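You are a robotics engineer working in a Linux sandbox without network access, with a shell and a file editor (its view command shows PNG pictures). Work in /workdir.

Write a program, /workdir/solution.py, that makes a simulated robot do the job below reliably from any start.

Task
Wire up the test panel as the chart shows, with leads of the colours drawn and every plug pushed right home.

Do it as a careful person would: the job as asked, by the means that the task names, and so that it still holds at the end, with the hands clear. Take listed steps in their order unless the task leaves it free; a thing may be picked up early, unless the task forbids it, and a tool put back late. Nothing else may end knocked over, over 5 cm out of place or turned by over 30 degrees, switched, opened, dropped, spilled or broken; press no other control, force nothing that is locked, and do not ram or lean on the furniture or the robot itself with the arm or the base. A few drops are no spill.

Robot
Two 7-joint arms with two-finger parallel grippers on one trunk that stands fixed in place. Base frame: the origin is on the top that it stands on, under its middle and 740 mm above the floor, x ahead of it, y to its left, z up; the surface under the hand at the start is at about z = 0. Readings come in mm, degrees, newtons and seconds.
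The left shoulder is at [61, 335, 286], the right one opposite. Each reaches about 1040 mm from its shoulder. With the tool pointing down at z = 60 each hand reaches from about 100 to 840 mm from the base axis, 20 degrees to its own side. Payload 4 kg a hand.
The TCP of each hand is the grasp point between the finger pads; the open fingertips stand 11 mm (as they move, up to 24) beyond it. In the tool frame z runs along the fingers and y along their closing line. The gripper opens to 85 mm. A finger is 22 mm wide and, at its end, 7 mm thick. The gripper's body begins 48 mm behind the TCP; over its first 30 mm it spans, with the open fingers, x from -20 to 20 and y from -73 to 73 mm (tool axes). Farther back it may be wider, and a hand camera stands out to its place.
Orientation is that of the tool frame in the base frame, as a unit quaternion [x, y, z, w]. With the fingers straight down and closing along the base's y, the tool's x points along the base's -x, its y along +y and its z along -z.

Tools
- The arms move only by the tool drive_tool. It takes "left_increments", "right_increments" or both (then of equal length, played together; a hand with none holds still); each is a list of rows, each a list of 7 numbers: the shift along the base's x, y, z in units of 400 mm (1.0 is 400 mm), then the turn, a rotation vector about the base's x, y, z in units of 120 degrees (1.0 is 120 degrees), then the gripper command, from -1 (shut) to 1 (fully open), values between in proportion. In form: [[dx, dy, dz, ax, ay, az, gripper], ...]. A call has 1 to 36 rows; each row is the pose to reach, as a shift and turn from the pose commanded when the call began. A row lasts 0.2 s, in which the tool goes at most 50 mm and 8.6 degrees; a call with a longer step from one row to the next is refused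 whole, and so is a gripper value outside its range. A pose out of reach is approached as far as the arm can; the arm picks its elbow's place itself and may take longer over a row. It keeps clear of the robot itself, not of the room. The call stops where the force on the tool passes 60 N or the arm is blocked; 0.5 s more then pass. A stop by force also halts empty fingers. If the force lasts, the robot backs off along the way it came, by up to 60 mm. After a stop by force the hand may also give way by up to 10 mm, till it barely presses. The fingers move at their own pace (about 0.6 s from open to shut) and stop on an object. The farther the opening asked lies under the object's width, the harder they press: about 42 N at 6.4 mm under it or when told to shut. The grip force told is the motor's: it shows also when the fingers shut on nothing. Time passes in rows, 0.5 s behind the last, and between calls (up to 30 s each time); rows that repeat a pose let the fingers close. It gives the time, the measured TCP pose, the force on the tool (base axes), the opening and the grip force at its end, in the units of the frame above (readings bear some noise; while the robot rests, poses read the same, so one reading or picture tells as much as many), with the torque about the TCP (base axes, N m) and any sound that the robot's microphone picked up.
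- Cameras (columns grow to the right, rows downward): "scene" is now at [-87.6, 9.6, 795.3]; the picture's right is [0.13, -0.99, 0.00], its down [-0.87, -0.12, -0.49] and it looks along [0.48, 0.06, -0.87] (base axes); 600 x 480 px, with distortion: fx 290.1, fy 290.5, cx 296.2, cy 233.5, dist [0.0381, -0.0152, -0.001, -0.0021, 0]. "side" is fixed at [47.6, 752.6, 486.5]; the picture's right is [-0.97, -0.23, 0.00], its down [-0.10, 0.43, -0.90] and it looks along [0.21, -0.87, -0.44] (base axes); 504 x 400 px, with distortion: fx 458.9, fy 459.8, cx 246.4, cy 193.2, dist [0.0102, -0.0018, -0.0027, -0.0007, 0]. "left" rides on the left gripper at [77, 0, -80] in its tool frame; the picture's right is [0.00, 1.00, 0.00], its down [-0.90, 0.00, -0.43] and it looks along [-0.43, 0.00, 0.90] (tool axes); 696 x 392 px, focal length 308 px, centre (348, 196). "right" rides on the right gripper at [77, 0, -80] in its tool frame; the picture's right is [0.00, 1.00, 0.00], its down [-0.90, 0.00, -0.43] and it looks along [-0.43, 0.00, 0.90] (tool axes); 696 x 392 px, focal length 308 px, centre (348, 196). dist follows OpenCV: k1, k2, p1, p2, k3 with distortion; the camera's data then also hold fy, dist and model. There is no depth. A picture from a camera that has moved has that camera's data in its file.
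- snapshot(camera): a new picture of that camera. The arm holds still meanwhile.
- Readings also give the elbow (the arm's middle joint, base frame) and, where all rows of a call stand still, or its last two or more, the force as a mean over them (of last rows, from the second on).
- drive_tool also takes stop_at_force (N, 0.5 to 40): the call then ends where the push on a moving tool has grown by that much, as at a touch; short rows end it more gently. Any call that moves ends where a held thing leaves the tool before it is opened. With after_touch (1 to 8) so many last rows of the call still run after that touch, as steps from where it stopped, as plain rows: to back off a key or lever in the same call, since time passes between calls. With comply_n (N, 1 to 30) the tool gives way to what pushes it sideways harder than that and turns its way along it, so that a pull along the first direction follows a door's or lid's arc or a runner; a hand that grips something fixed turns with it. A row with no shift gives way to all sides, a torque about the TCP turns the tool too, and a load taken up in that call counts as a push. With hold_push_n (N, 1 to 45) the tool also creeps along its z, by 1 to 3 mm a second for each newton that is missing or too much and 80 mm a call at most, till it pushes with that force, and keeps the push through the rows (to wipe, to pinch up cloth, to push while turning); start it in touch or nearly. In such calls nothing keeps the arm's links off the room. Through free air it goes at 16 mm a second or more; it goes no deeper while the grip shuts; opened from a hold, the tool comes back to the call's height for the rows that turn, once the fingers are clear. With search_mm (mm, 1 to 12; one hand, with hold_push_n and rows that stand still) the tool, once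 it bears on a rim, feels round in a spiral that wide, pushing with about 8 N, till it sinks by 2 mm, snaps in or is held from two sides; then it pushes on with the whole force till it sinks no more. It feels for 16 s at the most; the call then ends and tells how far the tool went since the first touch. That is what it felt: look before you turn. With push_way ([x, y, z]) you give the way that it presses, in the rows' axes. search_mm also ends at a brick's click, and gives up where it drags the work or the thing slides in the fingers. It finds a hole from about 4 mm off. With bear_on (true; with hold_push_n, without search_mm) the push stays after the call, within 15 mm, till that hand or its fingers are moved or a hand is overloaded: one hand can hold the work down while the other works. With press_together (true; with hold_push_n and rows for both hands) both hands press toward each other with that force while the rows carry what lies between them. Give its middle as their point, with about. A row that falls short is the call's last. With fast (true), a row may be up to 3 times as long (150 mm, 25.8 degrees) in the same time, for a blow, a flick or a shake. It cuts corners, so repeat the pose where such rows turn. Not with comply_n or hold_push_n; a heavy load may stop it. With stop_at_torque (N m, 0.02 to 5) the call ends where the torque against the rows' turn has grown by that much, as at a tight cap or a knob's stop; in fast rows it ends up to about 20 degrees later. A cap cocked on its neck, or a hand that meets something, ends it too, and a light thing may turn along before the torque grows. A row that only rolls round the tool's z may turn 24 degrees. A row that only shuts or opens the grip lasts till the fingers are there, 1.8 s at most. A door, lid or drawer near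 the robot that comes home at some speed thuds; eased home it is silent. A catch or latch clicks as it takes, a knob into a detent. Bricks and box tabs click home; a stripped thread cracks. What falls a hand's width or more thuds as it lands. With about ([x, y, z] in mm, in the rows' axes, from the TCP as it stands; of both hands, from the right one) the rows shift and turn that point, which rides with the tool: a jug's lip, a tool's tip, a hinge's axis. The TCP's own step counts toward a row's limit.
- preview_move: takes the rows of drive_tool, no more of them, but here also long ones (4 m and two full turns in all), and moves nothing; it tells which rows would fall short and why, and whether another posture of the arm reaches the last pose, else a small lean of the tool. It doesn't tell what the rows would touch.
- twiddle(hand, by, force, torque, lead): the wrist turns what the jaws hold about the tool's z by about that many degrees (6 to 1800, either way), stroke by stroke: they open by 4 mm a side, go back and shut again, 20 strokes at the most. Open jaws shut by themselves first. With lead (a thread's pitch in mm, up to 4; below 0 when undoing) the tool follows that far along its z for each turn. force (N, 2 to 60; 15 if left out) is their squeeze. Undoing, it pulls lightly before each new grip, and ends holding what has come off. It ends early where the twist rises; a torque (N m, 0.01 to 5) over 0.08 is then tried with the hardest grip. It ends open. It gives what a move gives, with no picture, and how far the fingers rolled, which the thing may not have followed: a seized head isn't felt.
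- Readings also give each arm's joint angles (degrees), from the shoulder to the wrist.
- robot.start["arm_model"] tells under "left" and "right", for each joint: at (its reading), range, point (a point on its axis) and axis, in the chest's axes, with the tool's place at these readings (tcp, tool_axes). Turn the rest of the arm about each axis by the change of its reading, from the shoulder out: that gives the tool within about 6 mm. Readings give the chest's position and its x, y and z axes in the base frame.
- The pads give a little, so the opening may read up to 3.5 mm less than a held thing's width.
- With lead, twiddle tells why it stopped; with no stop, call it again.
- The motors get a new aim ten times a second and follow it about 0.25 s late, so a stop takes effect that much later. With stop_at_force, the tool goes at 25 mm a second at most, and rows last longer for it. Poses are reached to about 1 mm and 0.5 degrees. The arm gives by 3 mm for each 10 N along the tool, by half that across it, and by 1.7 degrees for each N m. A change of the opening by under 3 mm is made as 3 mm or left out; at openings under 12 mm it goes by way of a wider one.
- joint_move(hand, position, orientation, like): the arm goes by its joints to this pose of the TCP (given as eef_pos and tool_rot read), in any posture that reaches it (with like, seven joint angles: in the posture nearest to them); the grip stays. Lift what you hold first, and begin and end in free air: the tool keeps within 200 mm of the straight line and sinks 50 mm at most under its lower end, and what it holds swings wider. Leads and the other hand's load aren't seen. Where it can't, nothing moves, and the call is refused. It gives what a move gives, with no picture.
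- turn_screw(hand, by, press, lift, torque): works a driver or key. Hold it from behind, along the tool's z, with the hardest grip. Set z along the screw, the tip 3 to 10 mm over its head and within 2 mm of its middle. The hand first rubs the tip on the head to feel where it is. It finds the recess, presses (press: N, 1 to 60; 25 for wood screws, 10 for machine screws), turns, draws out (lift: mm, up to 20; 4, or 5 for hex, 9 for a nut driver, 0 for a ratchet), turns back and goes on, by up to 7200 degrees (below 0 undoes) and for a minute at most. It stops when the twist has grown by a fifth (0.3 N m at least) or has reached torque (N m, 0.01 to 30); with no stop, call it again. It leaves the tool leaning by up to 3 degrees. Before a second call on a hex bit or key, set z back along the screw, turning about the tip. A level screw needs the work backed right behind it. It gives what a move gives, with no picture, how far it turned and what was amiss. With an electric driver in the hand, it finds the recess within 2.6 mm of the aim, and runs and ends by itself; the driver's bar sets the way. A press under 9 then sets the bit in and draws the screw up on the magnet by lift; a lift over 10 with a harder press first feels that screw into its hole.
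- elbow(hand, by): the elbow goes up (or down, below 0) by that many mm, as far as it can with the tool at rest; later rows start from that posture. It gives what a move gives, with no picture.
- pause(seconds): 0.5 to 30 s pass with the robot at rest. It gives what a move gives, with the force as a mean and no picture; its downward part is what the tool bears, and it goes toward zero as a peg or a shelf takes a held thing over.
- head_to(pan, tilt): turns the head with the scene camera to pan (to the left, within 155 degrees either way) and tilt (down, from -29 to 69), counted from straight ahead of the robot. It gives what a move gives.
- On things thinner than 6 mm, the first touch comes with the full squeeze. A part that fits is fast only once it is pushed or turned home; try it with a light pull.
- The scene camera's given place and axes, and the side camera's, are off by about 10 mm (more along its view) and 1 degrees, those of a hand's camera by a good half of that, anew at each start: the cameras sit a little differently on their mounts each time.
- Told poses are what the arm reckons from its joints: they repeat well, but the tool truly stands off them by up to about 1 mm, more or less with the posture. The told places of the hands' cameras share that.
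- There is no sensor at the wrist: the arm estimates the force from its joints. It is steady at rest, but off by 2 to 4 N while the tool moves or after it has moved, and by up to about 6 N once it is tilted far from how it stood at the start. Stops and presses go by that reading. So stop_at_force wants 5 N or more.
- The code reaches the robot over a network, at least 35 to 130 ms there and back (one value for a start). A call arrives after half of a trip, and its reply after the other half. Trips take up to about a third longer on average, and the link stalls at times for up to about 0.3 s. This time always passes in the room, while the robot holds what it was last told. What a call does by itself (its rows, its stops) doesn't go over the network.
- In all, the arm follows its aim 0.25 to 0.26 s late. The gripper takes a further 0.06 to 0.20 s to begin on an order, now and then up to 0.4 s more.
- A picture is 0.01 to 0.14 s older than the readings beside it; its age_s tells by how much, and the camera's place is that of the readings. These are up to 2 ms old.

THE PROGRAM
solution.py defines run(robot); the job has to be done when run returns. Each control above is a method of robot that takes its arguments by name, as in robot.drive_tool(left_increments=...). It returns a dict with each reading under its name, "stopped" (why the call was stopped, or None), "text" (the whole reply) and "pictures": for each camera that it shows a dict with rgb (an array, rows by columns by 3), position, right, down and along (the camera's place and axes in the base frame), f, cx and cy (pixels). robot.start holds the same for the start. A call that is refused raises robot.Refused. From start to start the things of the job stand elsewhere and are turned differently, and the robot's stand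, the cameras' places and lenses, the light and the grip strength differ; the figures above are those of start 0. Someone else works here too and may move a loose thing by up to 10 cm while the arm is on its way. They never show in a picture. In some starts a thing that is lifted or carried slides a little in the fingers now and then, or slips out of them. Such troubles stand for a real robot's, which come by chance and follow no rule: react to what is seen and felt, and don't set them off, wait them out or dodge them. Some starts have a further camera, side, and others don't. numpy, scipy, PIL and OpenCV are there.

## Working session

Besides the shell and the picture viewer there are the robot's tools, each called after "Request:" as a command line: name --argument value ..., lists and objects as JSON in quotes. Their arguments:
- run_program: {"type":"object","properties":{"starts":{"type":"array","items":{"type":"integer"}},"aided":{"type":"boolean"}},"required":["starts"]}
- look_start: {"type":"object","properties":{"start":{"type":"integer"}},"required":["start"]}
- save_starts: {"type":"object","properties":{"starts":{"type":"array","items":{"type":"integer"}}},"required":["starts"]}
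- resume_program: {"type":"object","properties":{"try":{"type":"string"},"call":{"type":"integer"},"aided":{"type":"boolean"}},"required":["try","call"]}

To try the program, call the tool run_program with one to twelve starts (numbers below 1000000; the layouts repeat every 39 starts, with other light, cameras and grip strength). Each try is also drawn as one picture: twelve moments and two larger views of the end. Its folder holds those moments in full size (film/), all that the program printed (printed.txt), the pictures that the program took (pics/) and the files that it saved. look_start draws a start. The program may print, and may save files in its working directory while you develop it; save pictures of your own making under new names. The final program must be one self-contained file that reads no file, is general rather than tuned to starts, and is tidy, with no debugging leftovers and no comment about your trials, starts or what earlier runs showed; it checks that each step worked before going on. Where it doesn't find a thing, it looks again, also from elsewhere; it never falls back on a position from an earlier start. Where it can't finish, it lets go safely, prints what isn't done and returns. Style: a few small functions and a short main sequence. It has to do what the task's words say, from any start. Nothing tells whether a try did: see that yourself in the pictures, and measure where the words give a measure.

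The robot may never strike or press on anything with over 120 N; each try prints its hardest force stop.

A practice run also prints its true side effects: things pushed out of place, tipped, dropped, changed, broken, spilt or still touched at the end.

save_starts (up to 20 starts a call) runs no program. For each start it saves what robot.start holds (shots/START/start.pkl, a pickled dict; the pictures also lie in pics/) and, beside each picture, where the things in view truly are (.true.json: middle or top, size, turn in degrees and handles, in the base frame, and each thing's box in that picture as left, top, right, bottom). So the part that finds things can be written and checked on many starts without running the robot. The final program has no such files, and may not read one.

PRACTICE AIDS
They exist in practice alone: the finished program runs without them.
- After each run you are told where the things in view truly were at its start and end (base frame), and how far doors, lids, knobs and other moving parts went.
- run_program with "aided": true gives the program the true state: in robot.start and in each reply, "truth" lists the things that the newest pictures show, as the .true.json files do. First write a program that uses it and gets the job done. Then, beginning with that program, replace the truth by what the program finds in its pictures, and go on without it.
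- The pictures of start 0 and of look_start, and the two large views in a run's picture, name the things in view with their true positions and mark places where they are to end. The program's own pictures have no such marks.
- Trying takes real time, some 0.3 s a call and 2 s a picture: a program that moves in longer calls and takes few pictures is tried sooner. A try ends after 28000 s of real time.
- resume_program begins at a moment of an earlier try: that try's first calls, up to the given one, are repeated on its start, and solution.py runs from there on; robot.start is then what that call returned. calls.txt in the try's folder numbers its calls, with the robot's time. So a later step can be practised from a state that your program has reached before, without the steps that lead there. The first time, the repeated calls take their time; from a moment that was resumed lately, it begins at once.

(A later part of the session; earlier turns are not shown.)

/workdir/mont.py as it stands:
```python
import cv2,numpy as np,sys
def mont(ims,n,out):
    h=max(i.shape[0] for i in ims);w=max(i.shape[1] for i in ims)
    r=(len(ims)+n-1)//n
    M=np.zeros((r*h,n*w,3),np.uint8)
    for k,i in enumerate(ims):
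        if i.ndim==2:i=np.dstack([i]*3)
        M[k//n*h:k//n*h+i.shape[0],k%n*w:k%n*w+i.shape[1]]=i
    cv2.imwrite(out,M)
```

Request:
run_program --starts '[30,10,22,37,7,3,13,8,15,21,38,1]'

```text
start 30: the program ran to its end; ended at 41 s after 13 calls; force stops 0; side effects: none; picture: runs/008_start30/film.png
truly, at the start (base frame, mm): red patch lead middle [162.0, 224.0, 3.0]; red banana plug middle [224.0, 305.0, 6.0], turned -54.0 degrees; red banana plug middle [258.0, 258.0, 6.0], turned -54.0 degrees; red patch lead middle [81.0, -127.0, 4.0]; red banana plug middle [178.0, -80.0, 6.0], turned -79.0 degrees; red banana plug middle [176.0, -135.0, 6.0], turned -74.0 degrees; yellow patch lead middle [198.0, -347.0, 3.0]; yellow banana plug middle [299.0, -328.0, 6.0], turned -96.0 degrees; yellow banana plug middle [294.0, -386.0, 6.0], turned -96.0 degrees; yellow patch lead middle [141.0, -9.0, 3.0]; yellow banana plug middle [236.0, 30.0, 6.0], turned -84.0 degrees; yellow banana plug middle [242.0, -27.0, 6.0], turned -84.0 degrees; blue patch lead middle [51.0, 116.0, 3.0]; blue banana plug middle [151.0, 138.0, 6.0], turned -94.0 degrees; blue banana plug middle [147.0, 80.0, 6.0], turned -94.0 degrees; black patch lead middle [110.0, -195.0, 4.0]
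truly, at the end (base frame, mm): red patch lead middle [162.0, 224.0, 3.0]; red banana plug middle [224.0, 305.0, 6.0], turned -54.0 degrees; red banana plug middle [258.0, 258.0, 6.0], turned -54.0 degrees; red patch lead middle [81.0, -127.0, 4.0]; red banana plug middle [178.0, -80.0, 6.0], turned -79.0 degrees; red banana plug middle [176.0, -135.0, 6.0], turned -74.0 degrees; yellow patch lead middle [198.0, -347.0, 3.0]; yellow banana plug middle [299.0, -328.0, 6.0], turned -96.0 degrees; yellow banana plug middle [294.0, -386.0, 6.0], turned -96.0 degrees; yellow patch lead middle [141.0, -9.0, 3.0]; yellow banana plug middle [236.0, 30.0, 6.0], turned -84.0 degrees; yellow banana plug middle [242.0, -27.0, 6.0], turned -84.0 degrees; blue patch lead middle [51.0, 116.0, 3.0]; blue banana plug middle [151.0, 138.0, 6.0], turned -94.0 degrees; blue banana plug middle [147.0, 80.0, 6.0], turned -94.0 degrees; black patch lead middle [110.0, -195.0, 4.0]
jm t 15.2 [166.2, -155.8, 1300.9] [-72.49 -15.57 164.65] F [-3.5, -1.6, 2.0] q [ 50   4  -8   8 -11  10 144] el [  81 -314  706] w 85.1 0.0 []
 t 17.2 [299.2, 60.3, 400.2] [ 0.   -0.23  0.  ] F [-0.4, 0.4, -1.2] q [ 20   8 -33  82   5  91 127] el [116 316 703] w 85.1 0.0 []
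jm t 31.3 [280.1, 59.9, 379.8] [ 0.    0.   -0.11] F [1.7, 1.7, -0.5] q [  -7   15  -74   87 -165  -89  -67] el [163 352 693] w 85.1 0.0 []
 t 33.2 [389.4, -0.0, 349.7] [ -0.27 -54.77   0.53] F [-0.3, 0.3, -1.0] q [  33   19  -56  111 -106  -78 -119] el [173 267 686] w 85.1 0.1 []
 t 35.1 [260.3, 0.4, 230.6] [  0.36 -25.54  -0.55] F [1.6, 1.3, -1.0] q [  29   24  -66  114 -128  -68 -119] el [209 259 673] w 85.1 0.2 []
 t 37.0 [260.4, -190.0, 249.5] [-0.34  0.35  0.46] F [0.3, -0.8, -0.2] q [  43   50  -63   64 -138  -89  -95] el [298 120 562] w 0.0 18.3 []
 t 38.8 [219.4, -0.2, 250.5] [ 0.12 -0.34 -0.34] F [1.5, 0.0, -0.5] q [  11   31  -80  104 -147  -73 -100] el [272 299 648] w 0.0 18.0 []
 t 41.2 [280.0, 189.2, 250.5] [-0.    0.34 -0.23] F [1.5, -0.3, -1.6] q [ -40   35 -107  118 -146  -76  -80] el [233 492 634] w 0.0 18.3 []

start 10: the program ran to its end; ended at 27 s after 13 calls; force stops 0; side effects: none; picture: runs/008_start10/film.png
truly, at the start (base frame, mm): red patch lead middle [312.0, 390.0, 3.0]; red banana plug middle [415.0, 384.0, 6.0], turned -110.0 degrees; red banana plug middle [395.0, 329.0, 6.0], turned -110.0 degrees; red patch lead middle [267.0, 12.0, 3.0]; red banana plug middle [369.0, 25.0, 6.0], turned -99.0 degrees; red banana plug middle [360.0, -32.0, 6.0], turned -99.0 degrees; yellow patch lead middle [388.0, -326.0, 3.0]; yellow banana plug middle [463.0, -256.0, 6.0], turned -63.0 degrees; yellow banana plug middle [489.0, -308.0, 6.0], turned -63.0 degrees; yellow patch lead middle [233.0, 121.0, 3.0]; yellow banana plug middle [332.0, 149.0, 6.0], turned -91.0 degrees; yellow banana plug middle [331.0, 91.0, 6.0], turned -90.0 degrees; blue patch lead middle [296.0, 213.0, 3.0]; blue banana plug middle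 [392.0, 250.0, 6.0], turned -85.0 degrees; blue banana plug middle [397.0, 192.0, 6.0], turned -85.0 degrees; black patch lead middle [275.0, -197.0, 3.0]
truly, at the end (base frame, mm): red patch lead middle [312.0, 390.0, 3.0]; red banana plug middle [415.0, 384.0, 6.0], turned -110.0 degrees; red banana plug middle [395.0, 329.0, 6.0], turned -110.0 degrees; red patch lead middle [267.0, 12.0, 3.0]; red banana plug middle [369.0, 25.0, 6.0], turned -99.0 degrees; red banana plug middle [360.0, -32.0, 6.0], turned -99.0 degrees; yellow patch lead middle [388.0, -326.0, 3.0]; yellow banana plug middle [463.0, -256.0, 6.0], turned -63.0 degrees; yellow banana plug middle [489.0, -308.0, 6.0], turned -63.0 degrees; yellow patch lead middle [233.0, 121.0, 3.0]; yellow banana plug middle [332.0, 149.0, 6.0], turned -91.0 degrees; yellow banana plug middle [331.0, 91.0, 6.0], turned -90.0 degrees; blue patch lead middle [296.0, 213.0, 3.0]; blue banana plug middle [392.0, 250.0, 6.0], turned -85.0 degrees; blue banana plug middle [397.0, 192.0, 6.0], turned -85.0 degrees; black patch lead middle [275.0, -197.0, 3.0]
jm t 5.2 [166.0, -156.1, 1300.8] [-72.47 -15.54 164.49] F [-1.1, 4.0, 2.7] q [ 45   4 -19   8   0  10 140] el [  83 -315  706] w 85.2 0.0 []
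 t 6.3 [299.9, 59.6, 399.3] [-0.11  0.    0.11] F [-1.5, 1.3, 0.1] q [ 23   8 -30  82   4  91 127] el [116 313 703] w 85.2 0.0 []
jm t 18.3 [280.0, 60.1, 379.9] [-0.23 -0.34 -0.11] F [-0.3, 0.4, 0.2] q [  -7   15  -74   87 -166  -89  -67] el [160 352 694] w 85.2 0.0 []
 t 20.2 [389.6, -0.1, 350.5] [  0.09 -54.41   0.09] F [-0.8, 0.5, 0.2] q [  32   18  -56  111 -106  -77 -118] el [171 270 687] w 85.2 0.1 []
 t 22.0 [260.2, 0.6, 229.6] [  0.28 -25.29  -0.18] F [0.8, 1.2, 1.2] q [  29   24  -65  114 -128  -68 -119] el [210 257 672] w 85.2 0.1 []
 t 23.6 [259.1, -190.6, 249.3] [-0.11  0.34  0.34] F [0.1, 2.0, -0.4] q [  43   50  -62   64 -138  -89  -96] el [296 120 563] w 0.0 20.3 []
 t 25.4 [220.3, 0.8, 250.3] [-0.11 -0.46 -0.46] F [-0.1, -0.6, -0.4] q [  11   31  -79  104 -147  -73  -99] el [271 299 649] w 0.0 19.9 []
 t 27.1 [280.7, 190.1, 249.9] [0.23 0.11 0.11] F [-0.8, -0.1, 0.2] q [ -40   34 -106  119 -146  -75  -80] el [230 490 636] w 0.0 20.6 []

start 22: the program ran to its end; ended at 38 s after 13 calls; force stops 0; side effects: none; picture: runs/008_start22/film.png
truly, at the start (base frame, mm): red patch lead middle [326.0, 206.0, 3.0]; red banana plug middle [421.0, 245.0, 6.0], turned -84.0 degrees; red banana plug middle [427.0, 187.0, 6.0], turned -84.0 degrees; red patch lead middle [223.0, -128.0, 3.0]; red banana plug middle [326.0, -136.0, 6.0], turned -111.0 degrees; red banana plug middle [305.0, -190.0, 6.0], turned -111.0 degrees; yellow patch lead middle [269.0, -438.0, 3.0]; yellow banana plug middle [359.0, -389.0, 6.0], turned -78.0 degrees; yellow banana plug middle [372.0, -446.0, 6.0], turned -78.0 degrees; yellow patch lead middle [231.0, -17.0, 3.0]; yellow banana plug middle [334.0, -19.0, 6.0], turned -108.0 degrees;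 yellow banana plug middle [317.0, -74.0, 6.0], turned -108.0 degrees; blue patch lead middle [186.0, 91.0, 3.0]; blue banana plug middle [288.0, 80.0, 6.0], turned -112.0 degrees; blue banana plug middle [266.0, 27.0, 6.0], turned -112.0 degrees; black patch lead middle [267.0, -301.0, 3.0]
truly, at the end (base frame, mm): red patch lead middle [326.0, 206.0, 3.0]; red banana plug middle [421.0, 245.0, 6.0], turned -84.0 degrees; red banana plug middle [427.0, 187.0, 6.0], turned -84.0 degrees; red patch lead middle [223.0, -128.0, 3.0]; red banana plug middle [326.0, -136.0, 6.0], turned -111.0 degrees; red banana plug middle [305.0, -190.0, 6.0], turned -111.0 degrees; yellow patch lead middle [269.0, -438.0, 3.0]; yellow banana plug middle [359.0, -389.0, 6.0], turned -78.0 degrees; yellow banana plug middle [372.0, -446.0, 6.0], turned -78.0 degrees; yellow patch lead middle [231.0, -17.0, 3.0]; yellow banana plug middle [334.0, -19.0, 6.0], turned -108.0 degrees; yellow banana plug middle [317.0, -74.0, 6.0], turned -108.0 degrees; blue patch lead middle [186.0, 91.0, 3.0]; blue banana plug middle [288.0, 80.0, 6.0], turned -112.0 degrees; blue banana plug middle [266.0, 27.0, 6.0], turned -112.0 degrees; black patch lead middle [267.0, -301.0, 3.0]
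jm t 14.9 [165.8, -156.0, 1301.0] [-72.59 -15.69 164.32] F [-2.9, 3.4, 3.3] q [ 48   4 -17   7   0  11 139] el [  84 -312  706] w 85.2 0.1 []
 t 17.1 [299.6, 60.1, 399.7] [ 0.   -0.11 -0.11] F [0.5, 0.1, -0.1] q [ 27   8 -25  82   3  91 128] el [109 311 703] w 85.2 0.1 []
jm t 28.4 [280.0, 59.8, 379.8] [-0.23 -0.23  0.12] F [-0.1, -0.9, 0.4] q [  -6   15  -74   87 -165  -89  -67] el [162 351 694] w 85.2 0.0 []
 t 30.4 [389.7, 0.3, 350.8] [  0.44 -54.77  -0.36] F [-2.3, -1.5, -1.7] q [  32   18  -56  112 -106  -77 -119] el [171 270 687] w 85.2 0.1 []
 t 32.1 [260.3, -0.3, 229.5] [  0.03 -25.07  -0.12] F [-0.6, -0.2, -1.6] q [  29   24  -65  114 -128  -68 -118] el [208 257 673] w 85.2 0.0 []
 t 33.8 [260.0, -190.3, 249.6] [0.11 0.34 0.11] F [-0.5, -1.5, 0.3] q [  43   50  -63   64 -138  -89  -96] el [299 121 562] w 0.0 20.9 []
 t 35.6 [219.5, 1.0, 249.9] [ 0.   -0.11 -0.34] F [-0.4, 0.0, -0.6] q [  11   31  -79  104 -148  -73  -99] el [272 299 648] w 0.0 20.7 []
 t 37.4 [280.4, 189.8, 250.5] [-0.   -0.34  0.11] F [-0.2, -1.3, 0.3] q [ -40   34 -107  119 -146  -75  -80] el [229 490 636] w 0.0 20.7 []

start 37: the program ran to its end; ended at 30 s after 13 calls; force stops 0; side effects: none; picture: runs/008_start37/film.png
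truly, at the start (base frame, mm): red patch lead middle [250.0, 320.0, 3.0]; red banana plug middle [313.0, 401.0, 6.0], turned -54.0 degrees; red banana plug middle [347.0, 354.0, 6.0], turned -54.0 degrees; red patch lead middle [241.0, 28.0, 4.0]; red banana plug middle [343.0, 43.0, 6.0], turned -98.0 degrees; red banana plug middle [335.0, -15.0, 6.0], turned -99.0 degrees; yellow patch lead middle [210.0, -178.0, 3.0]; yellow banana plug middle [311.0, -189.0, 6.0], turned -110.0 degrees; yellow banana plug middle [290.0, -242.0, 6.0], turned -113.0 degrees; yellow patch lead middle [174.0, 37.0, 3.0]; yellow banana plug middle [238.0, 118.0, 6.0], turned -55.0 degrees; yellow banana plug middle [272.0, 71.0, 6.0], turned -55.0 degrees; blue patch lead middle [177.0, 154.0, 3.0]; blue banana plug middle [247.0, 229.0, 6.0], turned -59.0 degrees; blue banana plug middle [276.0, 179.0, 6.0], turned -59.0 degrees; black patch lead middle [217.0, -114.0, 4.0]
truly, at the end (base frame, mm): red patch lead middle [250.0, 320.0, 3.0]; red banana plug middle [313.0, 401.0, 6.0], turned -54.0 degrees; red banana plug middle [347.0, 354.0, 6.0], turned -54.0 degrees; red patch lead middle [241.0, 28.0, 4.0]; red banana plug middle [343.0, 43.0, 6.0], turned -98.0 degrees; red banana plug middle [335.0, -15.0, 6.0], turned -99.0 degrees; yellow patch lead middle [210.0, -178.0, 3.0]; yellow banana plug middle [311.0, -189.0, 6.0], turned -110.0 degrees; yellow banana plug middle [290.0, -242.0, 6.0], turned -113.0 degrees; yellow patch lead middle [174.0, 37.0, 3.0]; yellow banana plug middle [238.0, 118.0, 6.0], turned -55.0 degrees; yellow banana plug middle [272.0, 71.0, 6.0], turned -55.0 degrees; blue patch lead middle [177.0, 154.0, 3.0]; blue banana plug middle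 [247.0, 229.0, 6.0], turned -59.0 degrees; blue banana plug middle [276.0, 179.0, 6.0], turned -59.0 degrees; black patch lead middle [217.0, -114.0, 4.0]
jm t 6.7 [165.2, -156.7, 1300.5] [-72.66 -15.59 164.67] F [-3.4, 2.7, -1.2] q [ 42   4 -24   9   1   9 140] el [  82 -318  706] w 85.0 0.1 []
 t 8.6 [300.0, 59.7, 399.6] [ 0.11 -0.11 -0.11] F [0.6, 0.8, 1.5] q [  0  14 -62  81  12  92 119] el [153 338 696] w 85.0 0.0 []
jm t 20.0 [280.1, 60.0, 380.1] [ 0.11 -0.    0.11] F [-0.8, 0.7, -0.4] q [  -6   15  -73   87 -165  -89  -67] el [163 351 693] w 85.0 0.2 []
 t 22.0 [390.1, -0.1, 349.5] [  0.   -54.92   0.  ] F [-0.9, -0.5, -0.2] q [  32   18  -56  112 -106  -77 -119] el [172 269 687] w 85.0 0.1 []
 t 23.8 [259.5, 0.3, 230.5] [ -0.15 -25.18   0.15] F [-0.4, 0.6, 1.7] q [  29   24  -66  114 -128  -68 -118] el [211 257 672] w 85.0 0.1 []
 t 25.5 [259.4, -190.3, 249.4] [-0.11  0.23 -0.  ] F [-1.3, 2.0, -0.7] q [  43   49  -63   64 -138  -88  -96] el [298 122 564] w 0.0 31.5 []
 t 27.1 [221.0, 1.1, 250.7] [ 0.   -0.11 -0.46] F [0.0, 1.4, -0.8] q [  11   31  -79  104 -148  -72  -99] el [271 301 649] w 0.0 31.3 []
 t 29.6 [280.3, 188.6, 249.6] [-0.   -0.11  0.23] F [0.4, 0.5, 0.3] q [ -39   35 -106  119 -146  -76  -80] el [233 489 636] w 0.0 31.1 []

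start 7: the program ran to its end; ended at 29 s after 13 calls; force stops 0; side effects: none; picture: runs/008_start7/film.png
truly, at the start (base frame, mm): red patch lead middle [274.0, 402.0, 3.0]; red banana plug middle [376.0, 400.0, 6.0], turned -108.0 degrees; red banana plug middle [359.0, 344.0, 6.0], turned -108.0 degrees; red patch lead middle [226.0, 35.0, 3.0]; red banana plug middle [328.0, 45.0, 6.0], turned -101.0 degrees; red banana plug middle [317.0, -12.0, 6.0], turned -101.0 degrees; yellow patch lead middle [136.0, -174.0, 3.0]; yellow banana plug middle [239.0, -171.0, 6.0], turned -105.0 degrees; yellow banana plug middle [224.0, -227.0, 6.0], turned -105.0 degrees; yellow patch lead middle [170.0, 130.0, 3.0]; yellow banana plug middle [273.0, 128.0, 6.0], turned -108.0 degrees; yellow banana plug middle [255.0, 73.0, 6.0], turned -108.0 degrees; blue patch lead middle [243.0, 182.0, 3.0]; blue banana plug middle [327.0, 229.0, 6.0], turned -67.0 degrees; blue banana plug middle [349.0, 176.0, 6.0], turned -67.0 degrees; black patch lead middle [223.0, -119.0, 3.0]
truly, at the end (base frame, mm): red patch lead middle [274.0, 402.0, 3.0]; red banana plug middle [376.0, 400.0, 6.0], turned -108.0 degrees; red banana plug middle [359.0, 344.0, 6.0], turned -108.0 degrees; red patch lead middle [226.0, 35.0, 3.0]; red banana plug middle [328.0, 45.0, 6.0], turned -101.0 degrees; red banana plug middle [317.0, -12.0, 6.0], turned -101.0 degrees; yellow patch lead middle [136.0, -174.0, 3.0]; yellow banana plug middle [239.0, -171.0, 6.0], turned -105.0 degrees; yellow banana plug middle [224.0, -227.0, 6.0], turned -105.0 degrees; yellow patch lead middle [170.0, 130.0, 3.0]; yellow banana plug middle [273.0, 128.0, 6.0], turned -108.0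 degrees; yellow banana plug middle [255.0, 73.0, 6.0], turned -108.0 degrees; blue patch lead middle [243.0, 182.0, 3.0]; blue banana plug middle [327.0, 229.0, 6.0], turned -67.0 degrees; blue banana plug middle [349.0, 176.0, 6.0], turned -67.0 degrees; black patch lead middle [223.0, -119.0, 3.0]
jm t 5.8 [166.0, -156.1, 1300.9] [-72.49 -15.97 164.5 ] F [-1.8, -2.1, -0.4] q [ 47   4 -16   7  -4  11 142] el [  84 -312  706] w 85.2 0.1 []
 t 7.6 [299.7, 59.8, 400.2] [0.23 0.11 0.34] F [1.0, 0.2, -1.0] q [165 -19  95  84  19  94 112] el [190 352 686] w 85.2 0.2 []
jm t 19.8 [279.8, 60.2, 379.8] [-0.11 -0.11  0.11] F [1.6, -0.4, -1.5] q [  -6   15  -74   87 -165  -89  -67] el [163 352 693] w 85.2 0.1 []
 t 21.8 [390.1, 0.1, 349.7] [  0.17 -54.67   0.17] F [-3.0, 1.3, -0.9] q [  32   18  -56  111 -106  -78 -119] el [173 268 687] w 85.2 0.1 []
 t 23.5 [259.4, -0.3, 230.4] [  0.08 -25.29  -0.37] F [0.2, -1.1, -0.3] q [  29   24  -66  114 -128  -68 -119] el [209 258 673] w 85.2 0.1 []
 t 25.1 [260.1, -190.2, 249.8] [-0.11  0.34  0.23] F [0.2, 1.8, -1.3] q [  43   50  -63   64 -137  -89  -96] el [299 121 562] w 0.0 25.8 []
 t 26.9 [220.8, 0.3, 250.4] [-0.11 -0.23 -0.34] F [0.1, -0.5, 0.2] q [  11   31  -79  104 -148  -72  -99] el [270 300 649] w 0.0 26.1 []
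 t 28.6 [279.2, 190.2, 250.2] [ 0.11  0.12 -0.46] F [0.2, -0.5, -0.7] q [ -41   35 -107  119 -146  -75  -80] el [230 494 634] w 0.0 25.8 []

start 3: the program ran to its end; ended at 32 s after 13 calls; force stops 0; side effects: none; picture: runs/008_start3/film.png
truly, at the start (base frame, mm): red patch lead middle [192.0, 397.0, 3.0]; red banana plug middle [295.0, 397.0, 6.0], turned -106.0 degrees; red banana plug middle [279.0, 342.0, 6.0], turned -106.0 degrees; red patch lead middle [220.0, -13.0, 3.0]; red banana plug middle [309.0, 38.0, 6.0], turned -77.0 degrees; red banana plug middle [322.0, -19.0, 6.0], turned -77.0 degrees; yellow patch lead middle [293.0, -316.0, 3.0]; yellow banana plug middle [380.0, -261.0, 6.0], turned -75.0 degrees; yellow banana plug middle [395.0, -317.0, 6.0], turned -75.0 degrees; yellow patch lead middle [244.0, 146.0, 4.0]; yellow banana plug middle [347.0, 146.0, 6.0], turned -105.0 degrees; yellow banana plug middle [330.0, 91.0, 6.0], turned -105.0 degrees; blue patch lead middle [216.0, 204.0, 4.0]; blue banana plug middle [280.0, 263.0, 7.0], turned 145.0 degrees; blue banana plug middle [312.0, 241.0, 6.0], turned 104.0 degrees; black patch lead middle [168.0, -125.0, 3.0]
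truly, at the end (base frame, mm): red patch lead middle [192.0, 397.0, 3.0]; red banana plug middle [295.0, 397.0, 6.0], turned -106.0 degrees; red banana plug middle [279.0, 342.0, 6.0], turned -106.0 degrees; red patch lead middle [220.0, -13.0, 3.0]; red banana plug middle [309.0, 38.0, 6.0], turned -77.0 degrees; red banana plug middle [322.0, -19.0, 6.0], turned -77.0 degrees; yellow patch lead middle [293.0, -316.0, 3.0]; yellow banana plug middle [380.0, -261.0, 6.0], turned -75.0 degrees; yellow banana plug middle [395.0, -317.0, 6.0], turned -75.0 degrees; yellow patch lead middle [244.0, 146.0, 4.0]; yellow banana plug middle [347.0, 146.0, 6.0], turned -105.0 degrees; yellow banana plug middle [330.0, 91.0, 6.0], turned -105.0 degrees; blue patch lead middle [216.0, 204.0, 4.0]; blue banana plug middle [280.0, 263.0, 7.0], turned 145.0 degrees; blue banana plug middle [312.0, 241.0, 6.0], turned 104.0 degrees; black patch lead middle [168.0, -125.0, 3.0]
jm t 7.2 [165.6, -155.8, 1301.4] [-72.45 -15.79 164.53] F [-0.5, -2.6, -1.9] q [ 44   5 -26   7   5  11 140] el [  87 -313  705] w 85.3 0.1 []
 t 8.8 [299.6, 60.0, 400.5] [-0.   -0.11  0.11] F [0.8, 0.0, -0.3] q [ 10  10 -47  81   8  92 124] el [131 325 701] w 85.3 0.1 []
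jm t 21.7 [280.0, 60.1, 380.3] [ 0.   -0.23  0.  ] F [-2.7, -0.5, 2.0] q [  -7   15  -74   87 -165  -89  -67] el [163 352 693] w 85.3 0.0 []
 t 23.8 [389.7, -0.4, 350.3] [ -0.18 -54.67   0.09] F [-2.7, 0.2, 1.1] q [  32   18  -56  111 -106  -77 -119] el [172 270 687] w 85.3 0.1 []
 t 25.4 [260.1, 0.4, 229.2] [  0.03 -25.18  -0.12] F [-0.5, -0.4, 0.5] q [  29   24  -65  114 -128  -68 -119] el [210 257 672] w 85.3 0.0 []
 t 27.2 [260.7, -190.4, 250.1] [0.   0.23 0.34] F [-2.0, -1.1, -1.1] q [  43   50  -63   63 -137  -89  -96] el [298 120 562] w 0.0 23.8 []
 t 29.0 [219.6, 0.3, 250.2] [-0.11 -0.   -0.34] F [-1.6, -0.3, 0.8] q [  11   31  -79  103 -148  -73  -99] el [272 299 648] w 0.0 24.4 []
 t 31.4 [279.3, 189.1, 249.9] [ 0.23 -0.23  0.11] F [-1.7, -1.2, -0.7] q [ -40   35 -107  119 -146  -75  -80] el [231 490 635] w 0.0 24.2 []

start 13: the program ran to its end; ended at 34 s after 13 calls; force stops 0; side effects: none; picture: runs/008_start13/film.png
truly, at the start (base frame, mm): red patch lead middle [258.0, 273.0, 3.0]; red banana plug middle [339.0, 337.0, 6.0], turned -68.0 degrees; red banana plug middle [360.0, 283.0, 6.0], turned -68.0 degrees; red patch lead middle [177.0, -56.0, 3.0]; red banana plug middle [267.0, -8.0, 6.0], turned -78.0 degrees; red banana plug middle [279.0, -64.0, 6.0], turned -78.0 degrees; yellow patch lead middle [175.0, -253.0, 4.0]; yellow banana plug middle [273.0, -282.0, 6.0], turned -121.0 degrees; yellow banana plug middle [244.0, -329.0, 6.0], turned -126.0 degrees; yellow patch lead middle [139.0, 58.0, 3.0]; yellow banana plug middle [231.0, 104.0, 6.0], turned -80.0 degrees; yellow banana plug middle [241.0, 47.0, 6.0], turned -80.0 degrees; blue patch lead middle [125.0, 209.0, 3.0]; blue banana plug middle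 [226.0, 226.0, 6.0], turned -97.0 degrees; blue banana plug middle [219.0, 168.0, 6.0], turned -97.0 degrees; black patch lead middle [157.0, -183.0, 3.0]
truly, at the end (base frame, mm): red patch lead middle [258.0, 273.0, 3.0]; red banana plug middle [339.0, 337.0, 6.0], turned -68.0 degrees; red banana plug middle [360.0, 283.0, 6.0], turned -68.0 degrees; red patch lead middle [177.0, -56.0, 3.0]; red banana plug middle [267.0, -8.0, 6.0], turned -78.0 degrees; red banana plug middle [279.0, -64.0, 6.0], turned -78.0 degrees; yellow patch lead middle [175.0, -253.0, 4.0]; yellow banana plug middle [273.0, -282.0, 6.0], turned -121.0 degrees; yellow banana plug middle [244.0, -329.0, 6.0], turned -126.0 degrees; yellow patch lead middle [139.0, 58.0, 3.0]; yellow banana plug middle [231.0, 104.0, 6.0], turned -80.0 degrees; yellow banana plug middle [241.0, 47.0, 6.0], turned -80.0 degrees; blue patch lead middle [125.0, 209.0, 3.0]; blue banana plug middle [226.0, 226.0, 6.0], turned -97.0 degrees; blue banana plug middle [219.0, 168.0, 6.0], turned -97.0 degrees; black patch lead middle [157.0, -183.0, 3.0]
jm t 8.2 [166.0, -156.2, 1300.6] [-72.35 -15.69 164.44] F [-2.7, -4.3, -1.0] q [ 40   4 -34   8  11  10 137] el [  87 -316  706] w 85.1 0.0 []
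 t 9.8 [299.0, 60.4, 400.5] [-0.   -0.34  0.11] F [1.2, -0.4, 0.2] q [ 22   8 -32  82   4  91 127] el [114 315 703] w 85.1 0.0 []
jm t 24.4 [280.6, 60.0, 380.2] [ 0.   -0.11 -0.23] F [1.2, 0.8, 0.9] q [  -7   15  -74   87 -166  -89  -67] el [162 352 694] w 85.1 0.0 []
 t 26.4 [389.6, 0.4, 349.6] [  0.09 -54.77   0.09] F [0.7, 1.9, -0.1] q [  32   18  -56  111 -106  -78 -119] el [173 268 687] w 85.1 0.0 []
 t 28.1 [258.8, -0.2, 230.0] [ -0.25 -25.18   0.06] F [1.4, 2.0, 0.0] q [  29   24  -65  114 -128  -68 -118] el [210 257 672] w 85.1 0.0 []
 t 29.8 [260.9, -190.4, 249.7] [0.34 0.23 0.46] F [0.7, 0.1, 0.2] q [  43   50  -63   64 -137  -89  -96] el [299 120 561] w 0.0 25.8 []
 t 31.7 [219.5, 0.4, 250.4] [-0.11 -0.23 -0.34] F [0.6, 0.8, 0.3] q [  11   31  -79  104 -148  -72  -99] el [269 300 650] w 0.0 26.8 []
 t 33.6 [280.4, 190.0, 250.2] [-0.11 -0.11 -0.34] F [0.2, 1.1, 0.6] q [ -40   35 -107  119 -145  -76  -80] el [233 494 633] w 0.0 26.6 []

start 8: the program ran to its end; ended at 33 s after 13 calls; force stops 0; side effects: none; picture: runs/008_start8/film.png
truly, at the start (base frame, mm): red patch lead middle [370.0, 345.0, 3.0]; red banana plug middle [468.0, 312.0, 6.0], turned -125.0 degrees; red banana plug middle [434.0, 264.0, 6.0], turned -125.0 degrees; red patch lead middle [216.0, -128.0, 3.0]; red banana plug middle [305.0, -77.0, 6.0], turned -77.0 degrees; red banana plug middle [318.0, -133.0, 6.0], turned -77.0 degrees; yellow patch lead middle [301.0, -328.0, 3.0]; yellow banana plug middle [402.0, -348.0, 6.0], turned -118.0 degrees; yellow banana plug middle [375.0, -399.0, 6.0], turned -118.0 degrees; yellow patch lead middle [250.0, 6.0, 3.0]; yellow banana plug middle [350.0, 30.0, 6.0], turned -93.0 degrees; yellow banana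 plug middle [347.0, -28.0, 6.0], turned -93.0 degrees; blue patch lead middle [268.0, 132.0, 3.0]; blue banana plug middle [364.0, 169.0, 6.0], turned -85.0 degrees; blue banana plug middle [368.0, 111.0, 6.0], turned -85.0 degrees; black patch lead middle [293.0, -170.0, 3.0]
truly, at the end (base frame, mm): red patch lead middle [370.0, 345.0, 3.0]; red banana plug middle [468.0, 312.0, 6.0], turned -125.0 degrees; red banana plug middle [434.0, 264.0, 6.0], turned -125.0 degrees; red patch lead middle [216.0, -128.0, 3.0]; red banana plug middle [305.0, -77.0, 6.0], turned -77.0 degrees; red banana plug middle [318.0, -133.0, 6.0], turned -77.0 degrees; yellow patch lead middle [301.0, -328.0, 3.0]; yellow banana plug middle [402.0, -348.0, 6.0], turned -118.0 degrees; yellow banana plug middle [375.0, -399.0, 6.0], turned -118.0 degrees; yellow patch lead middle [250.0, 6.0, 3.0]; yellow banana plug middle [350.0, 30.0, 6.0], turned -93.0 degrees; yellow banana plug middle [347.0, -28.0, 6.0], turned -93.0 degrees; blue patch lead middle [268.0, 132.0, 3.0]; blue banana plug middle [364.0, 169.0, 6.0], turned -85.0 degrees; blue banana plug middle [368.0, 111.0, 6.0], turned -85.0 degrees; black patch lead middle [293.0, -170.0, 3.0]
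jm t 8.8 [165.6, -155.8, 1300.4] [-72.6  -15.6  164.25] F [4.8, 0.5, -1.2] q [ 40   4 -33   8  13  10 135] el [  85 -317  706] w 85.1 0.0 []
 t 10.5 [300.5, 59.4, 400.4] [0.23 0.   0.  ] F [0.0, 0.8, -0.2] q [ 24   8 -29  82   4  91 127] el [114 313 703] w 85.1 0.0 []
jm t 23.2 [280.4, 60.2, 379.8] [-0.11  0.    0.11] F [-0.5, 0.2, 0.1] q [  -6   15  -74   87 -165  -89  -67] el [163 351 693] w 85.1 0.0 []
 t 25.2 [389.8, 0.1, 349.6] [  0.36 -54.67  -0.44] F [-0.3, 0.4, -0.2] q [  32   18  -56  112 -106  -77 -119] el [171 270 687] w 85.1 0.2 []
 t 26.9 [259.7, -0.1, 230.9] [ -0.18 -25.41   0.28] F [0.5, 1.3, -0.5] q [  29   24  -66  114 -128  -69 -119] el [211 256 671] w 85.1 0.0 []
 t 28.7 [260.2, -190.2, 249.6] [0. 0. 0.] F [-0.2, 1.1, 0.2] q [  43   49  -63   64 -138  -88  -96] el [298 122 564] w 0.0 21.9 []
 t 30.4 [219.4, 0.5, 249.8] [ 0.   -0.11 -0.34] F [-1.1, 1.0, -0.3] q [  11   31  -79  103 -148  -73  -99] el [271 299 649] w 0.0 21.8 []
 t 32.8 [281.2, 189.0, 250.9] [0.   0.34 0.11] F [0.2, 1.5, 0.0] q [ -39   35 -106  118 -146  -76  -80] el [234 490 634] w 0.0 21.7 []

start 15: the program ran to its end; ended at 29 s after 13 calls; force stops 0; side effects: none; picture: runs/008_start15/film.png
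truly, at the start (base frame, mm): red patch lead middle [317.0, 200.0, 3.0]; red banana plug middle [403.0, 256.0, 6.0], turned -73.0 degrees; red banana plug middle [420.0, 201.0, 6.0], turned -73.0 degrees; red patch lead middle [227.0, -158.0, 3.0]; red banana plug middle [322.0, -117.0, 6.0], turned -83.0 degrees; red banana plug middle [329.0, -174.0, 6.0], turned -83.0 degrees; yellow patch lead middle [204.0, -429.0, 3.0]; yellow banana plug middle [286.0, -367.0, 6.0], turned -70.0 degrees; yellow banana plug middle [306.0, -421.0, 6.0], turned -70.0 degrees; yellow patch lead middle [271.0, -46.0, 3.0]; yellow banana plug middle [366.0, -7.0, 6.0], turned -84.0 degrees; yellow banana plug middle [372.0, -64.0, 6.0], turned -84.0 degrees; blue patch lead middle [247.0, 29.0, 3.0]; blue banana plug middle [326.0, 95.0, 6.0], turned -67.0 degrees; blue banana plug middle [349.0, 42.0, 6.0], turned -67.0 degrees; black patch lead middle [220.0, -242.0, 3.0]
truly, at the end (base frame, mm): red patch lead middle [317.0, 200.0, 3.0]; red banana plug middle [403.0, 256.0, 6.0], turned -73.0 degrees; red banana plug middle [420.0, 201.0, 6.0], turned -73.0 degrees; red patch lead middle [227.0, -158.0, 3.0]; red banana plug middle [322.0, -117.0, 6.0], turned -83.0 degrees; red banana plug middle [329.0, -174.0, 6.0], turned -83.0 degrees; yellow patch lead middle [204.0, -429.0, 3.0]; yellow banana plug middle [286.0, -367.0, 6.0], turned -70.0 degrees; yellow banana plug middle [306.0, -421.0, 6.0], turned -70.0 degrees; yellow patch lead middle [271.0, -46.0, 3.0]; yellow banana plug middle [366.0, -7.0, 6.0], turned -84.0 degrees; yellow banana plug middle [372.0, -64.0, 6.0], turned -84.0 degrees; blue patch lead middle [247.0, 29.0, 3.0]; blue banana plug middle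 [326.0, 95.0, 6.0], turned -67.0 degrees; blue banana plug middle [349.0, 42.0, 6.0], turned -67.0 degrees; black patch lead middle [220.0, -242.0, 3.0]
jm t 5.4 [165.9, -156.2, 1301.0] [-72.48 -15.45 164.42] F [5.1, 3.3, 1.5] q [ 51   4  -7   8  -9  10 142] el [  81 -313  706] w 85.1 0.1 []
 t 6.7 [299.2, 60.5, 399.4] [ 0.11 -0.34 -0.11] F [1.0, -1.7, 1.8] q [ 32   7 -19  82   2  91 129] el [104 309 704] w 85.1 0.2 []
jm t 18.8 [280.3, 59.6, 380.3] [-0.11 -0.23  0.  ] F [-0.9, -4.4, 0.6] q [  -6   15  -74   87 -165  -89  -67] el [163 352 693] w 85.1 0.0 []
 t 20.9 [389.9, 0.6, 349.8] [ 2.600e-01 -5.467e+01 -1.000e-02] F [1.7, -2.5, -0.7] q [  32   18  -56  111 -106  -78 -119] el [172 269 687] w 85.1 0.1 []
 t 22.7 [259.6, -0.5, 230.3] [  0.15 -25.07  -0.15] F [0.6, -1.5, 1.7] q [  29   24  -65  114 -128  -68 -118] el [210 257 672] w 85.1 0.0 []
 t 25.1 [260.0, -190.2, 250.2] [ 0.   -0.34 -0.11] F [2.4, -0.6, -0.4] q [  43   49  -63   64 -137  -88  -96] el [296 123 565] w 0.0 34.8 []
 t 27.4 [220.3, 0.5, 249.7] [0.   0.11 0.  ] F [0.5, -0.5, 0.6] q [  11   32  -79  103 -148  -73  -99] el [274 298 647] w 0.0 34.8 []
 t 29.1 [279.6, 189.8, 249.7] [-0.11  0.11 -0.34] F [0.4, -3.4, -0.3] q [ -40   35 -107  119 -146  -75  -80] el [231 492 634] w 0.0 35.1 []

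start 21: the program ran to its end; ended at 34 s after 13 calls; force stops 0; side effects: none; picture: runs/008_start21/film.png
truly, at the start (base frame, mm): red patch lead middle [301.0, 296.0, 3.0]; red banana plug middle [387.0, 352.0, 6.0], turned -74.0 degrees; red banana plug middle [404.0, 296.0, 6.0], turned -74.0 degrees; red patch lead middle [151.0, -53.0, 3.0]; red banana plug middle [242.0, -6.0, 6.0], turned -79.0 degrees; red banana plug middle [253.0, -63.0, 6.0], turned -79.0 degrees; yellow patch lead middle [186.0, -279.0, 3.0]; yellow banana plug middle [286.0, -255.0, 6.0], turned -93.0 degrees; yellow banana plug middle [283.0, -313.0, 6.0], turned -93.0 degrees; yellow patch lead middle [179.0, 80.0, 3.0]; yellow banana plug middle [281.0, 93.0, 6.0], turned -99.0 degrees; yellow banana plug middle [272.0, 35.0, 6.0], turned -99.0 degrees; blue patch lead middle [127.0, 150.0, 3.0]; blue banana plug middle [211.0, 209.0, 6.0], turned -71.0 degrees; blue banana plug middle [230.0, 154.0, 6.0], turned -71.0 degrees; black patch lead middle [145.0, -144.0, 3.0]
truly, at the end (base frame, mm): red patch lead middle [301.0, 296.0, 3.0]; red banana plug middle [387.0, 352.0, 6.0], turned -74.0 degrees; red banana plug middle [404.0, 296.0, 6.0], turned -74.0 degrees; red patch lead middle [151.0, -53.0, 3.0]; red banana plug middle [242.0, -6.0, 6.0], turned -79.0 degrees; red banana plug middle [253.0, -63.0, 6.0], turned -79.0 degrees; yellow patch lead middle [186.0, -279.0, 3.0]; yellow banana plug middle [286.0, -255.0, 6.0], turned -93.0 degrees; yellow banana plug middle [283.0, -313.0, 6.0], turned -93.0 degrees; yellow patch lead middle [179.0, 80.0, 3.0]; yellow banana plug middle [281.0, 93.0, 6.0], turned -99.0 degrees;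 yellow banana plug middle [272.0, 35.0, 6.0], turned -99.0 degrees; blue patch lead middle [127.0, 150.0, 3.0]; blue banana plug middle [211.0, 209.0, 6.0], turned -71.0 degrees; blue banana plug middle [230.0, 154.0, 6.0], turned -71.0 degrees; black patch lead middle [145.0, -144.0, 3.0]
jm t 8.9 [166.0, -155.8, 1300.4] [-72.8  -15.5  164.46] F [-0.1, 1.3, -1.1] q [ 41   4 -29   8   9  10 136] el [  84 -317  706] w 85.3 0.0 []
 t 10.6 [299.5, 60.0, 400.4] [-0.   -0.11  0.11] F [-0.8, 0.4, -1.9] q [ -1  15 -66  81  14  93 117] el [161 342 694] w 85.3 0.0 []
jm t 24.1 [280.0, 60.2, 380.1] [ 0.23 -0.11 -0.23] F [0.4, 0.4, -0.7] q [  -6   15  -73   87 -166  -89  -66] el [158 351 695] w 85.3 0.0 []
 t 26.1 [390.3, 0.1, 349.8] [ -0.36 -54.77   0.44] F [-1.0, 0.9, -3.0] q [  33   18  -56  111 -106  -78 -118] el [172 268 687] w 85.3 0.1 []
 t 28.1 [259.1, -0.3, 230.0] [ -0.15 -25.29   0.15] F [-1.2, 0.0, -1.9] q [  30   24  -65  114 -128  -68 -118] el [209 256 672] w 85.3 0.0 []
 t 29.9 [260.5, -189.6, 249.8] [0.   0.23 0.11] F [-0.6, -0.1, -2.3] q [  43   49  -63   64 -138  -88  -96] el [298 122 564] w 0.0 32.9 []
 t 31.7 [219.7, -0.2, 250.2] [ 0.    0.   -0.23] F [-0.2, 0.1, 0.0] q [  11   31  -79  103 -148  -73  -99] el [271 298 649] w 0.0 32.6 []
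 t 33.5 [280.4, 191.1, 250.4] [ 0.    0.   -0.34] F [-0.8, 1.5, -0.7] q [ -41   35 -107  119 -146  -75  -80] el [231 495 634] w 0.0 32.7 []

start 38: the program ran to its end; ended at 30 s after 13 calls; force stops 0; side effects: none; picture: runs/008_start38/film.png
truly, at the start (base frame, mm): red patch lead middle [184.0, 377.0, 3.0]; red banana plug middle [286.0, 369.0, 6.0], turned -111.0 degrees; red banana plug middle [265.0, 314.0, 6.0], turned -111.0 degrees; red patch lead middle [199.0, -9.0, 3.0]; red banana plug middle [295.0, 29.0, 6.0], turned -85.0 degrees; red banana plug middle [300.0, -29.0, 6.0], turned -85.0 degrees; yellow patch lead middle [262.0, -248.0, 3.0]; yellow banana plug middle [357.0, -210.0, 6.0], turned -85.0 degrees; yellow banana plug middle [362.0, -268.0, 6.0], turned -85.0 degrees; yellow patch lead middle [243.0, 134.0, 6.0]; yellow banana plug middle [346.0, 133.0, 6.0], turned -111.0 degrees; yellow banana plug middle [325.0, 79.0, 6.0], turned -111.0 degrees; blue patch lead middle [146.0, 107.0, 3.0]; blue banana plug middle [232.0, 163.0, 6.0], turned -73.0 degrees; blue banana plug middle [249.0, 108.0, 6.0], turned -73.0 degrees; black patch lead middle [145.0, -140.0, 3.0]
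truly, at the end (base frame, mm): red patch lead middle [184.0, 377.0, 3.0]; red banana plug middle [286.0, 369.0, 6.0], turned -111.0 degrees; red banana plug middle [265.0, 314.0, 6.0], turned -111.0 degrees; red patch lead middle [199.0, -9.0, 3.0]; red banana plug middle [295.0, 29.0, 6.0], turned -85.0 degrees; red banana plug middle [300.0, -29.0, 6.0], turned -85.0 degrees; yellow patch lead middle [262.0, -248.0, 3.0]; yellow banana plug middle [357.0, -210.0, 6.0], turned -85.0 degrees; yellow banana plug middle [362.0, -268.0, 6.0], turned -85.0 degrees; yellow patch lead middle [243.0, 134.0, 6.0]; yellow banana plug middle [346.0, 133.0, 6.0], turned -111.0 degrees; yellow banana plug middle [325.0, 79.0, 6.0], turned -111.0 degrees; blue patch lead middle [146.0, 107.0, 3.0]; blue banana plug middle [232.0, 163.0, 6.0], turned -73.0 degrees; blue banana plug middle [249.0, 108.0, 6.0], turned -73.0 degrees; black patch lead middle [145.0, -140.0, 3.0]
jm t 5.8 [165.7, -156.4, 1300.7] [-72.47 -15.63 164.56] F [3.3, 10.6, -4.7] q [ 45   4 -18   8  -2  10 141] el [  82 -316  706] w 85.2 0.1 []
 t 8.2 [299.7, 59.4, 400.0] [ 0.11 -0.11 -0.  ] F [0.6, 0.5, 0.1] q [ -5  19 -76  81  18  94 112] el [188 352 686] w 85.2 0.1 []
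jm t 19.9 [280.0, 59.9, 380.0] [-0.11 -0.11  0.  ] F [1.9, -1.8, -0.4] q [  -6   15  -73   87 -166  -89  -67] el [161 351 694] w 85.2 0.0 []
 t 22.2 [390.2, 0.5, 350.0] [  0.35 -55.03  -0.18] F [1.1, -0.3, -0.1] q [  32   18  -56  112 -106  -77 -119] el [172 269 687] w 85.2 0.1 []
 t 24.3 [259.6, -0.2, 229.5] [  0.03 -24.96  -0.12] F [0.8, -1.1, 0.4] q [  29   24  -66  114 -128  -68 -118] el [211 257 672] w 85.2 0.1 []
 t 26.2 [259.8, -190.0, 250.2] [0.12 0.23 0.34] F [0.4, 0.1, -0.5] q [  43   50  -63   64 -138  -89  -96] el [298 121 563] w 0.0 29.8 []
 t 28.0 [220.5, 0.2, 250.5] [ 0.    0.   -0.34] F [0.8, -1.5, -0.7] q [  11   31  -79  103 -148  -73  -99] el [272 300 648] w 0.0 29.5 []
 t 29.9 [279.5, 189.8, 249.6] [-0.23 -0.11 -0.11] F [-0.7, -2.3, -0.4] q [ -40   35 -107  119 -146  -75  -80] el [232 492 634] w 0.0 29.5 []

start 1: the program ran to its end; ended at 30 s after 13 calls; force stops 0; side effects: none; picture: runs/008_start1/film.png
truly, at the start (base frame, mm): red patch lead middle [313.0, 311.0, 3.0]; red banana plug middle [401.0, 363.0, 6.0], turned -76.0 degrees; red banana plug middle [415.0, 306.0, 6.0], turned -76.0 degrees; red patch lead middle [213.0, -30.0, 3.0]; red banana plug middle [312.0, -4.0, 6.0], turned -92.0 degrees; red banana plug middle [311.0, -62.0, 6.0], turned -92.0 degrees; yellow patch lead middle [312.0, -246.0, 3.0]; yellow banana plug middle [413.0, -265.0, 6.0], turned -117.0 degrees; yellow banana plug middle [386.0, -316.0, 6.0], turned -117.0 degrees; yellow patch lead middle [295.0, 8.0, 4.0]; yellow banana plug middle [365.0, 82.0, 6.0], turned -61.0 degrees; yellow banana plug middle [393.0, 30.0, 6.0], turned -61.0 degrees; blue patch lead middle [253.0, 122.0, 3.0]; blue banana plug middle [325.0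, 195.0, 6.0], turned -61.0 degrees; blue banana plug middle [353.0, 144.0, 6.0], turned -61.0 degrees; black patch lead middle [288.0, -102.0, 3.0]
truly, at the end (base frame, mm): red patch lead middle [313.0, 311.0, 3.0]; red banana plug middle [401.0, 363.0, 6.0], turned -76.0 degrees; red banana plug middle [415.0, 306.0, 6.0], turned -76.0 degrees; red patch lead middle [213.0, -30.0, 3.0]; red banana plug middle [312.0, -4.0, 6.0], turned -92.0 degrees; red banana plug middle [311.0, -62.0, 6.0], turned -92.0 degrees; yellow patch lead middle [312.0, -246.0, 3.0]; yellow banana plug middle [413.0, -265.0, 6.0], turned -117.0 degrees; yellow banana plug middle [386.0, -316.0, 6.0], turned -117.0 degrees; yellow patch lead middle [295.0, 8.0, 4.0]; yellow banana plug middle [365.0, 82.0, 6.0], turned -61.0 degrees; yellow banana plug middle [393.0, 30.0, 6.0], turned -61.0 degrees; blue patch lead middle [253.0, 122.0, 3.0]; blue banana plug middle [325.0, 195.0, 6.0], turned -61.0 degrees; blue banana plug middle [353.0, 144.0, 6.0], turned -61.0 degrees; black patch lead middle [288.0, -102.0, 3.0]
jm t 7.2 [165.3, -156.3, 1300.9] [-72.43 -15.76 164.37] F [-0.4, -0.5, -0.2] q [ 44   4 -23   8   2  11 140] el [  84 -315  706] w 85.2 0.0 []
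 t 8.6 [299.8, 59.8, 400.0] [0.   0.   0.23] F [1.3, 1.5, -0.5] q [ 31   8 -21  82   3  91 129] el [108 308 703] w 85.2 0.0 []
jm t 20.8 [280.2, 59.7, 380.1] [0.   0.11 0.  ] F [1.3, 0.0, -1.0] q [  -6   15  -73   87 -166  -89  -67] el [162 351 694] w 85.2 0.1 []
 t 22.8 [390.0, 0.3, 349.5] [  0.18 -55.13  -0.09] F [2.7, 0.4, -2.4] q [  33   18  -56  112 -106  -78 -119] el [172 268 687] w 85.2 0.0 []
 t 24.5 [259.5, -0.0, 230.2] [ -0.1  -24.93  -0.1 ] F [1.8, 0.5, -1.5] q [  28   24  -66  114 -128  -68 -118] el [211 258 672] w 85.2 0.3 []
 t 26.3 [259.8, -189.3, 249.8] [-0.23 -0.23  0.23] F [1.7, 0.7, -1.0] q [  43   50  -63   64 -137  -89  -96] el [298 122 563] w 0.0 25.9 []
 t 28.1 [220.5, -0.5, 250.3] [ 0.23  0.11 -0.11] F [0.8, -0.3, -0.4] q [  11   32  -79  103 -147  -73  -99] el [274 298 647] w 0.0 25.4 []
 t 29.9 [279.6, 190.0, 250.4] [ 0.11  0.23 -0.11] F [0.7, -0.1, -0.3] q [ -40   35 -107  119 -146  -76  -80] el [232 492 634] w 0.0 25.8 []
```

```bash
cd /workdir && python3 -c "
from mont import *;import glob
S=[30,10,22,37,13,15]
ims=[]
for s in S:
  fs=sorted(glob.glob(f'runs/008_start{s}/pics/*left.png'))[1:]
  for k in (0,1,3):ims.append(cv2.resize(cv2.imread(fs[k])[::-1,::-1],None,fx=.75,fy=.75,interpolation=cv2.INTER_AREA))
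mont(ims,3,'v/m.png')
"
```

```text
(no output)
```

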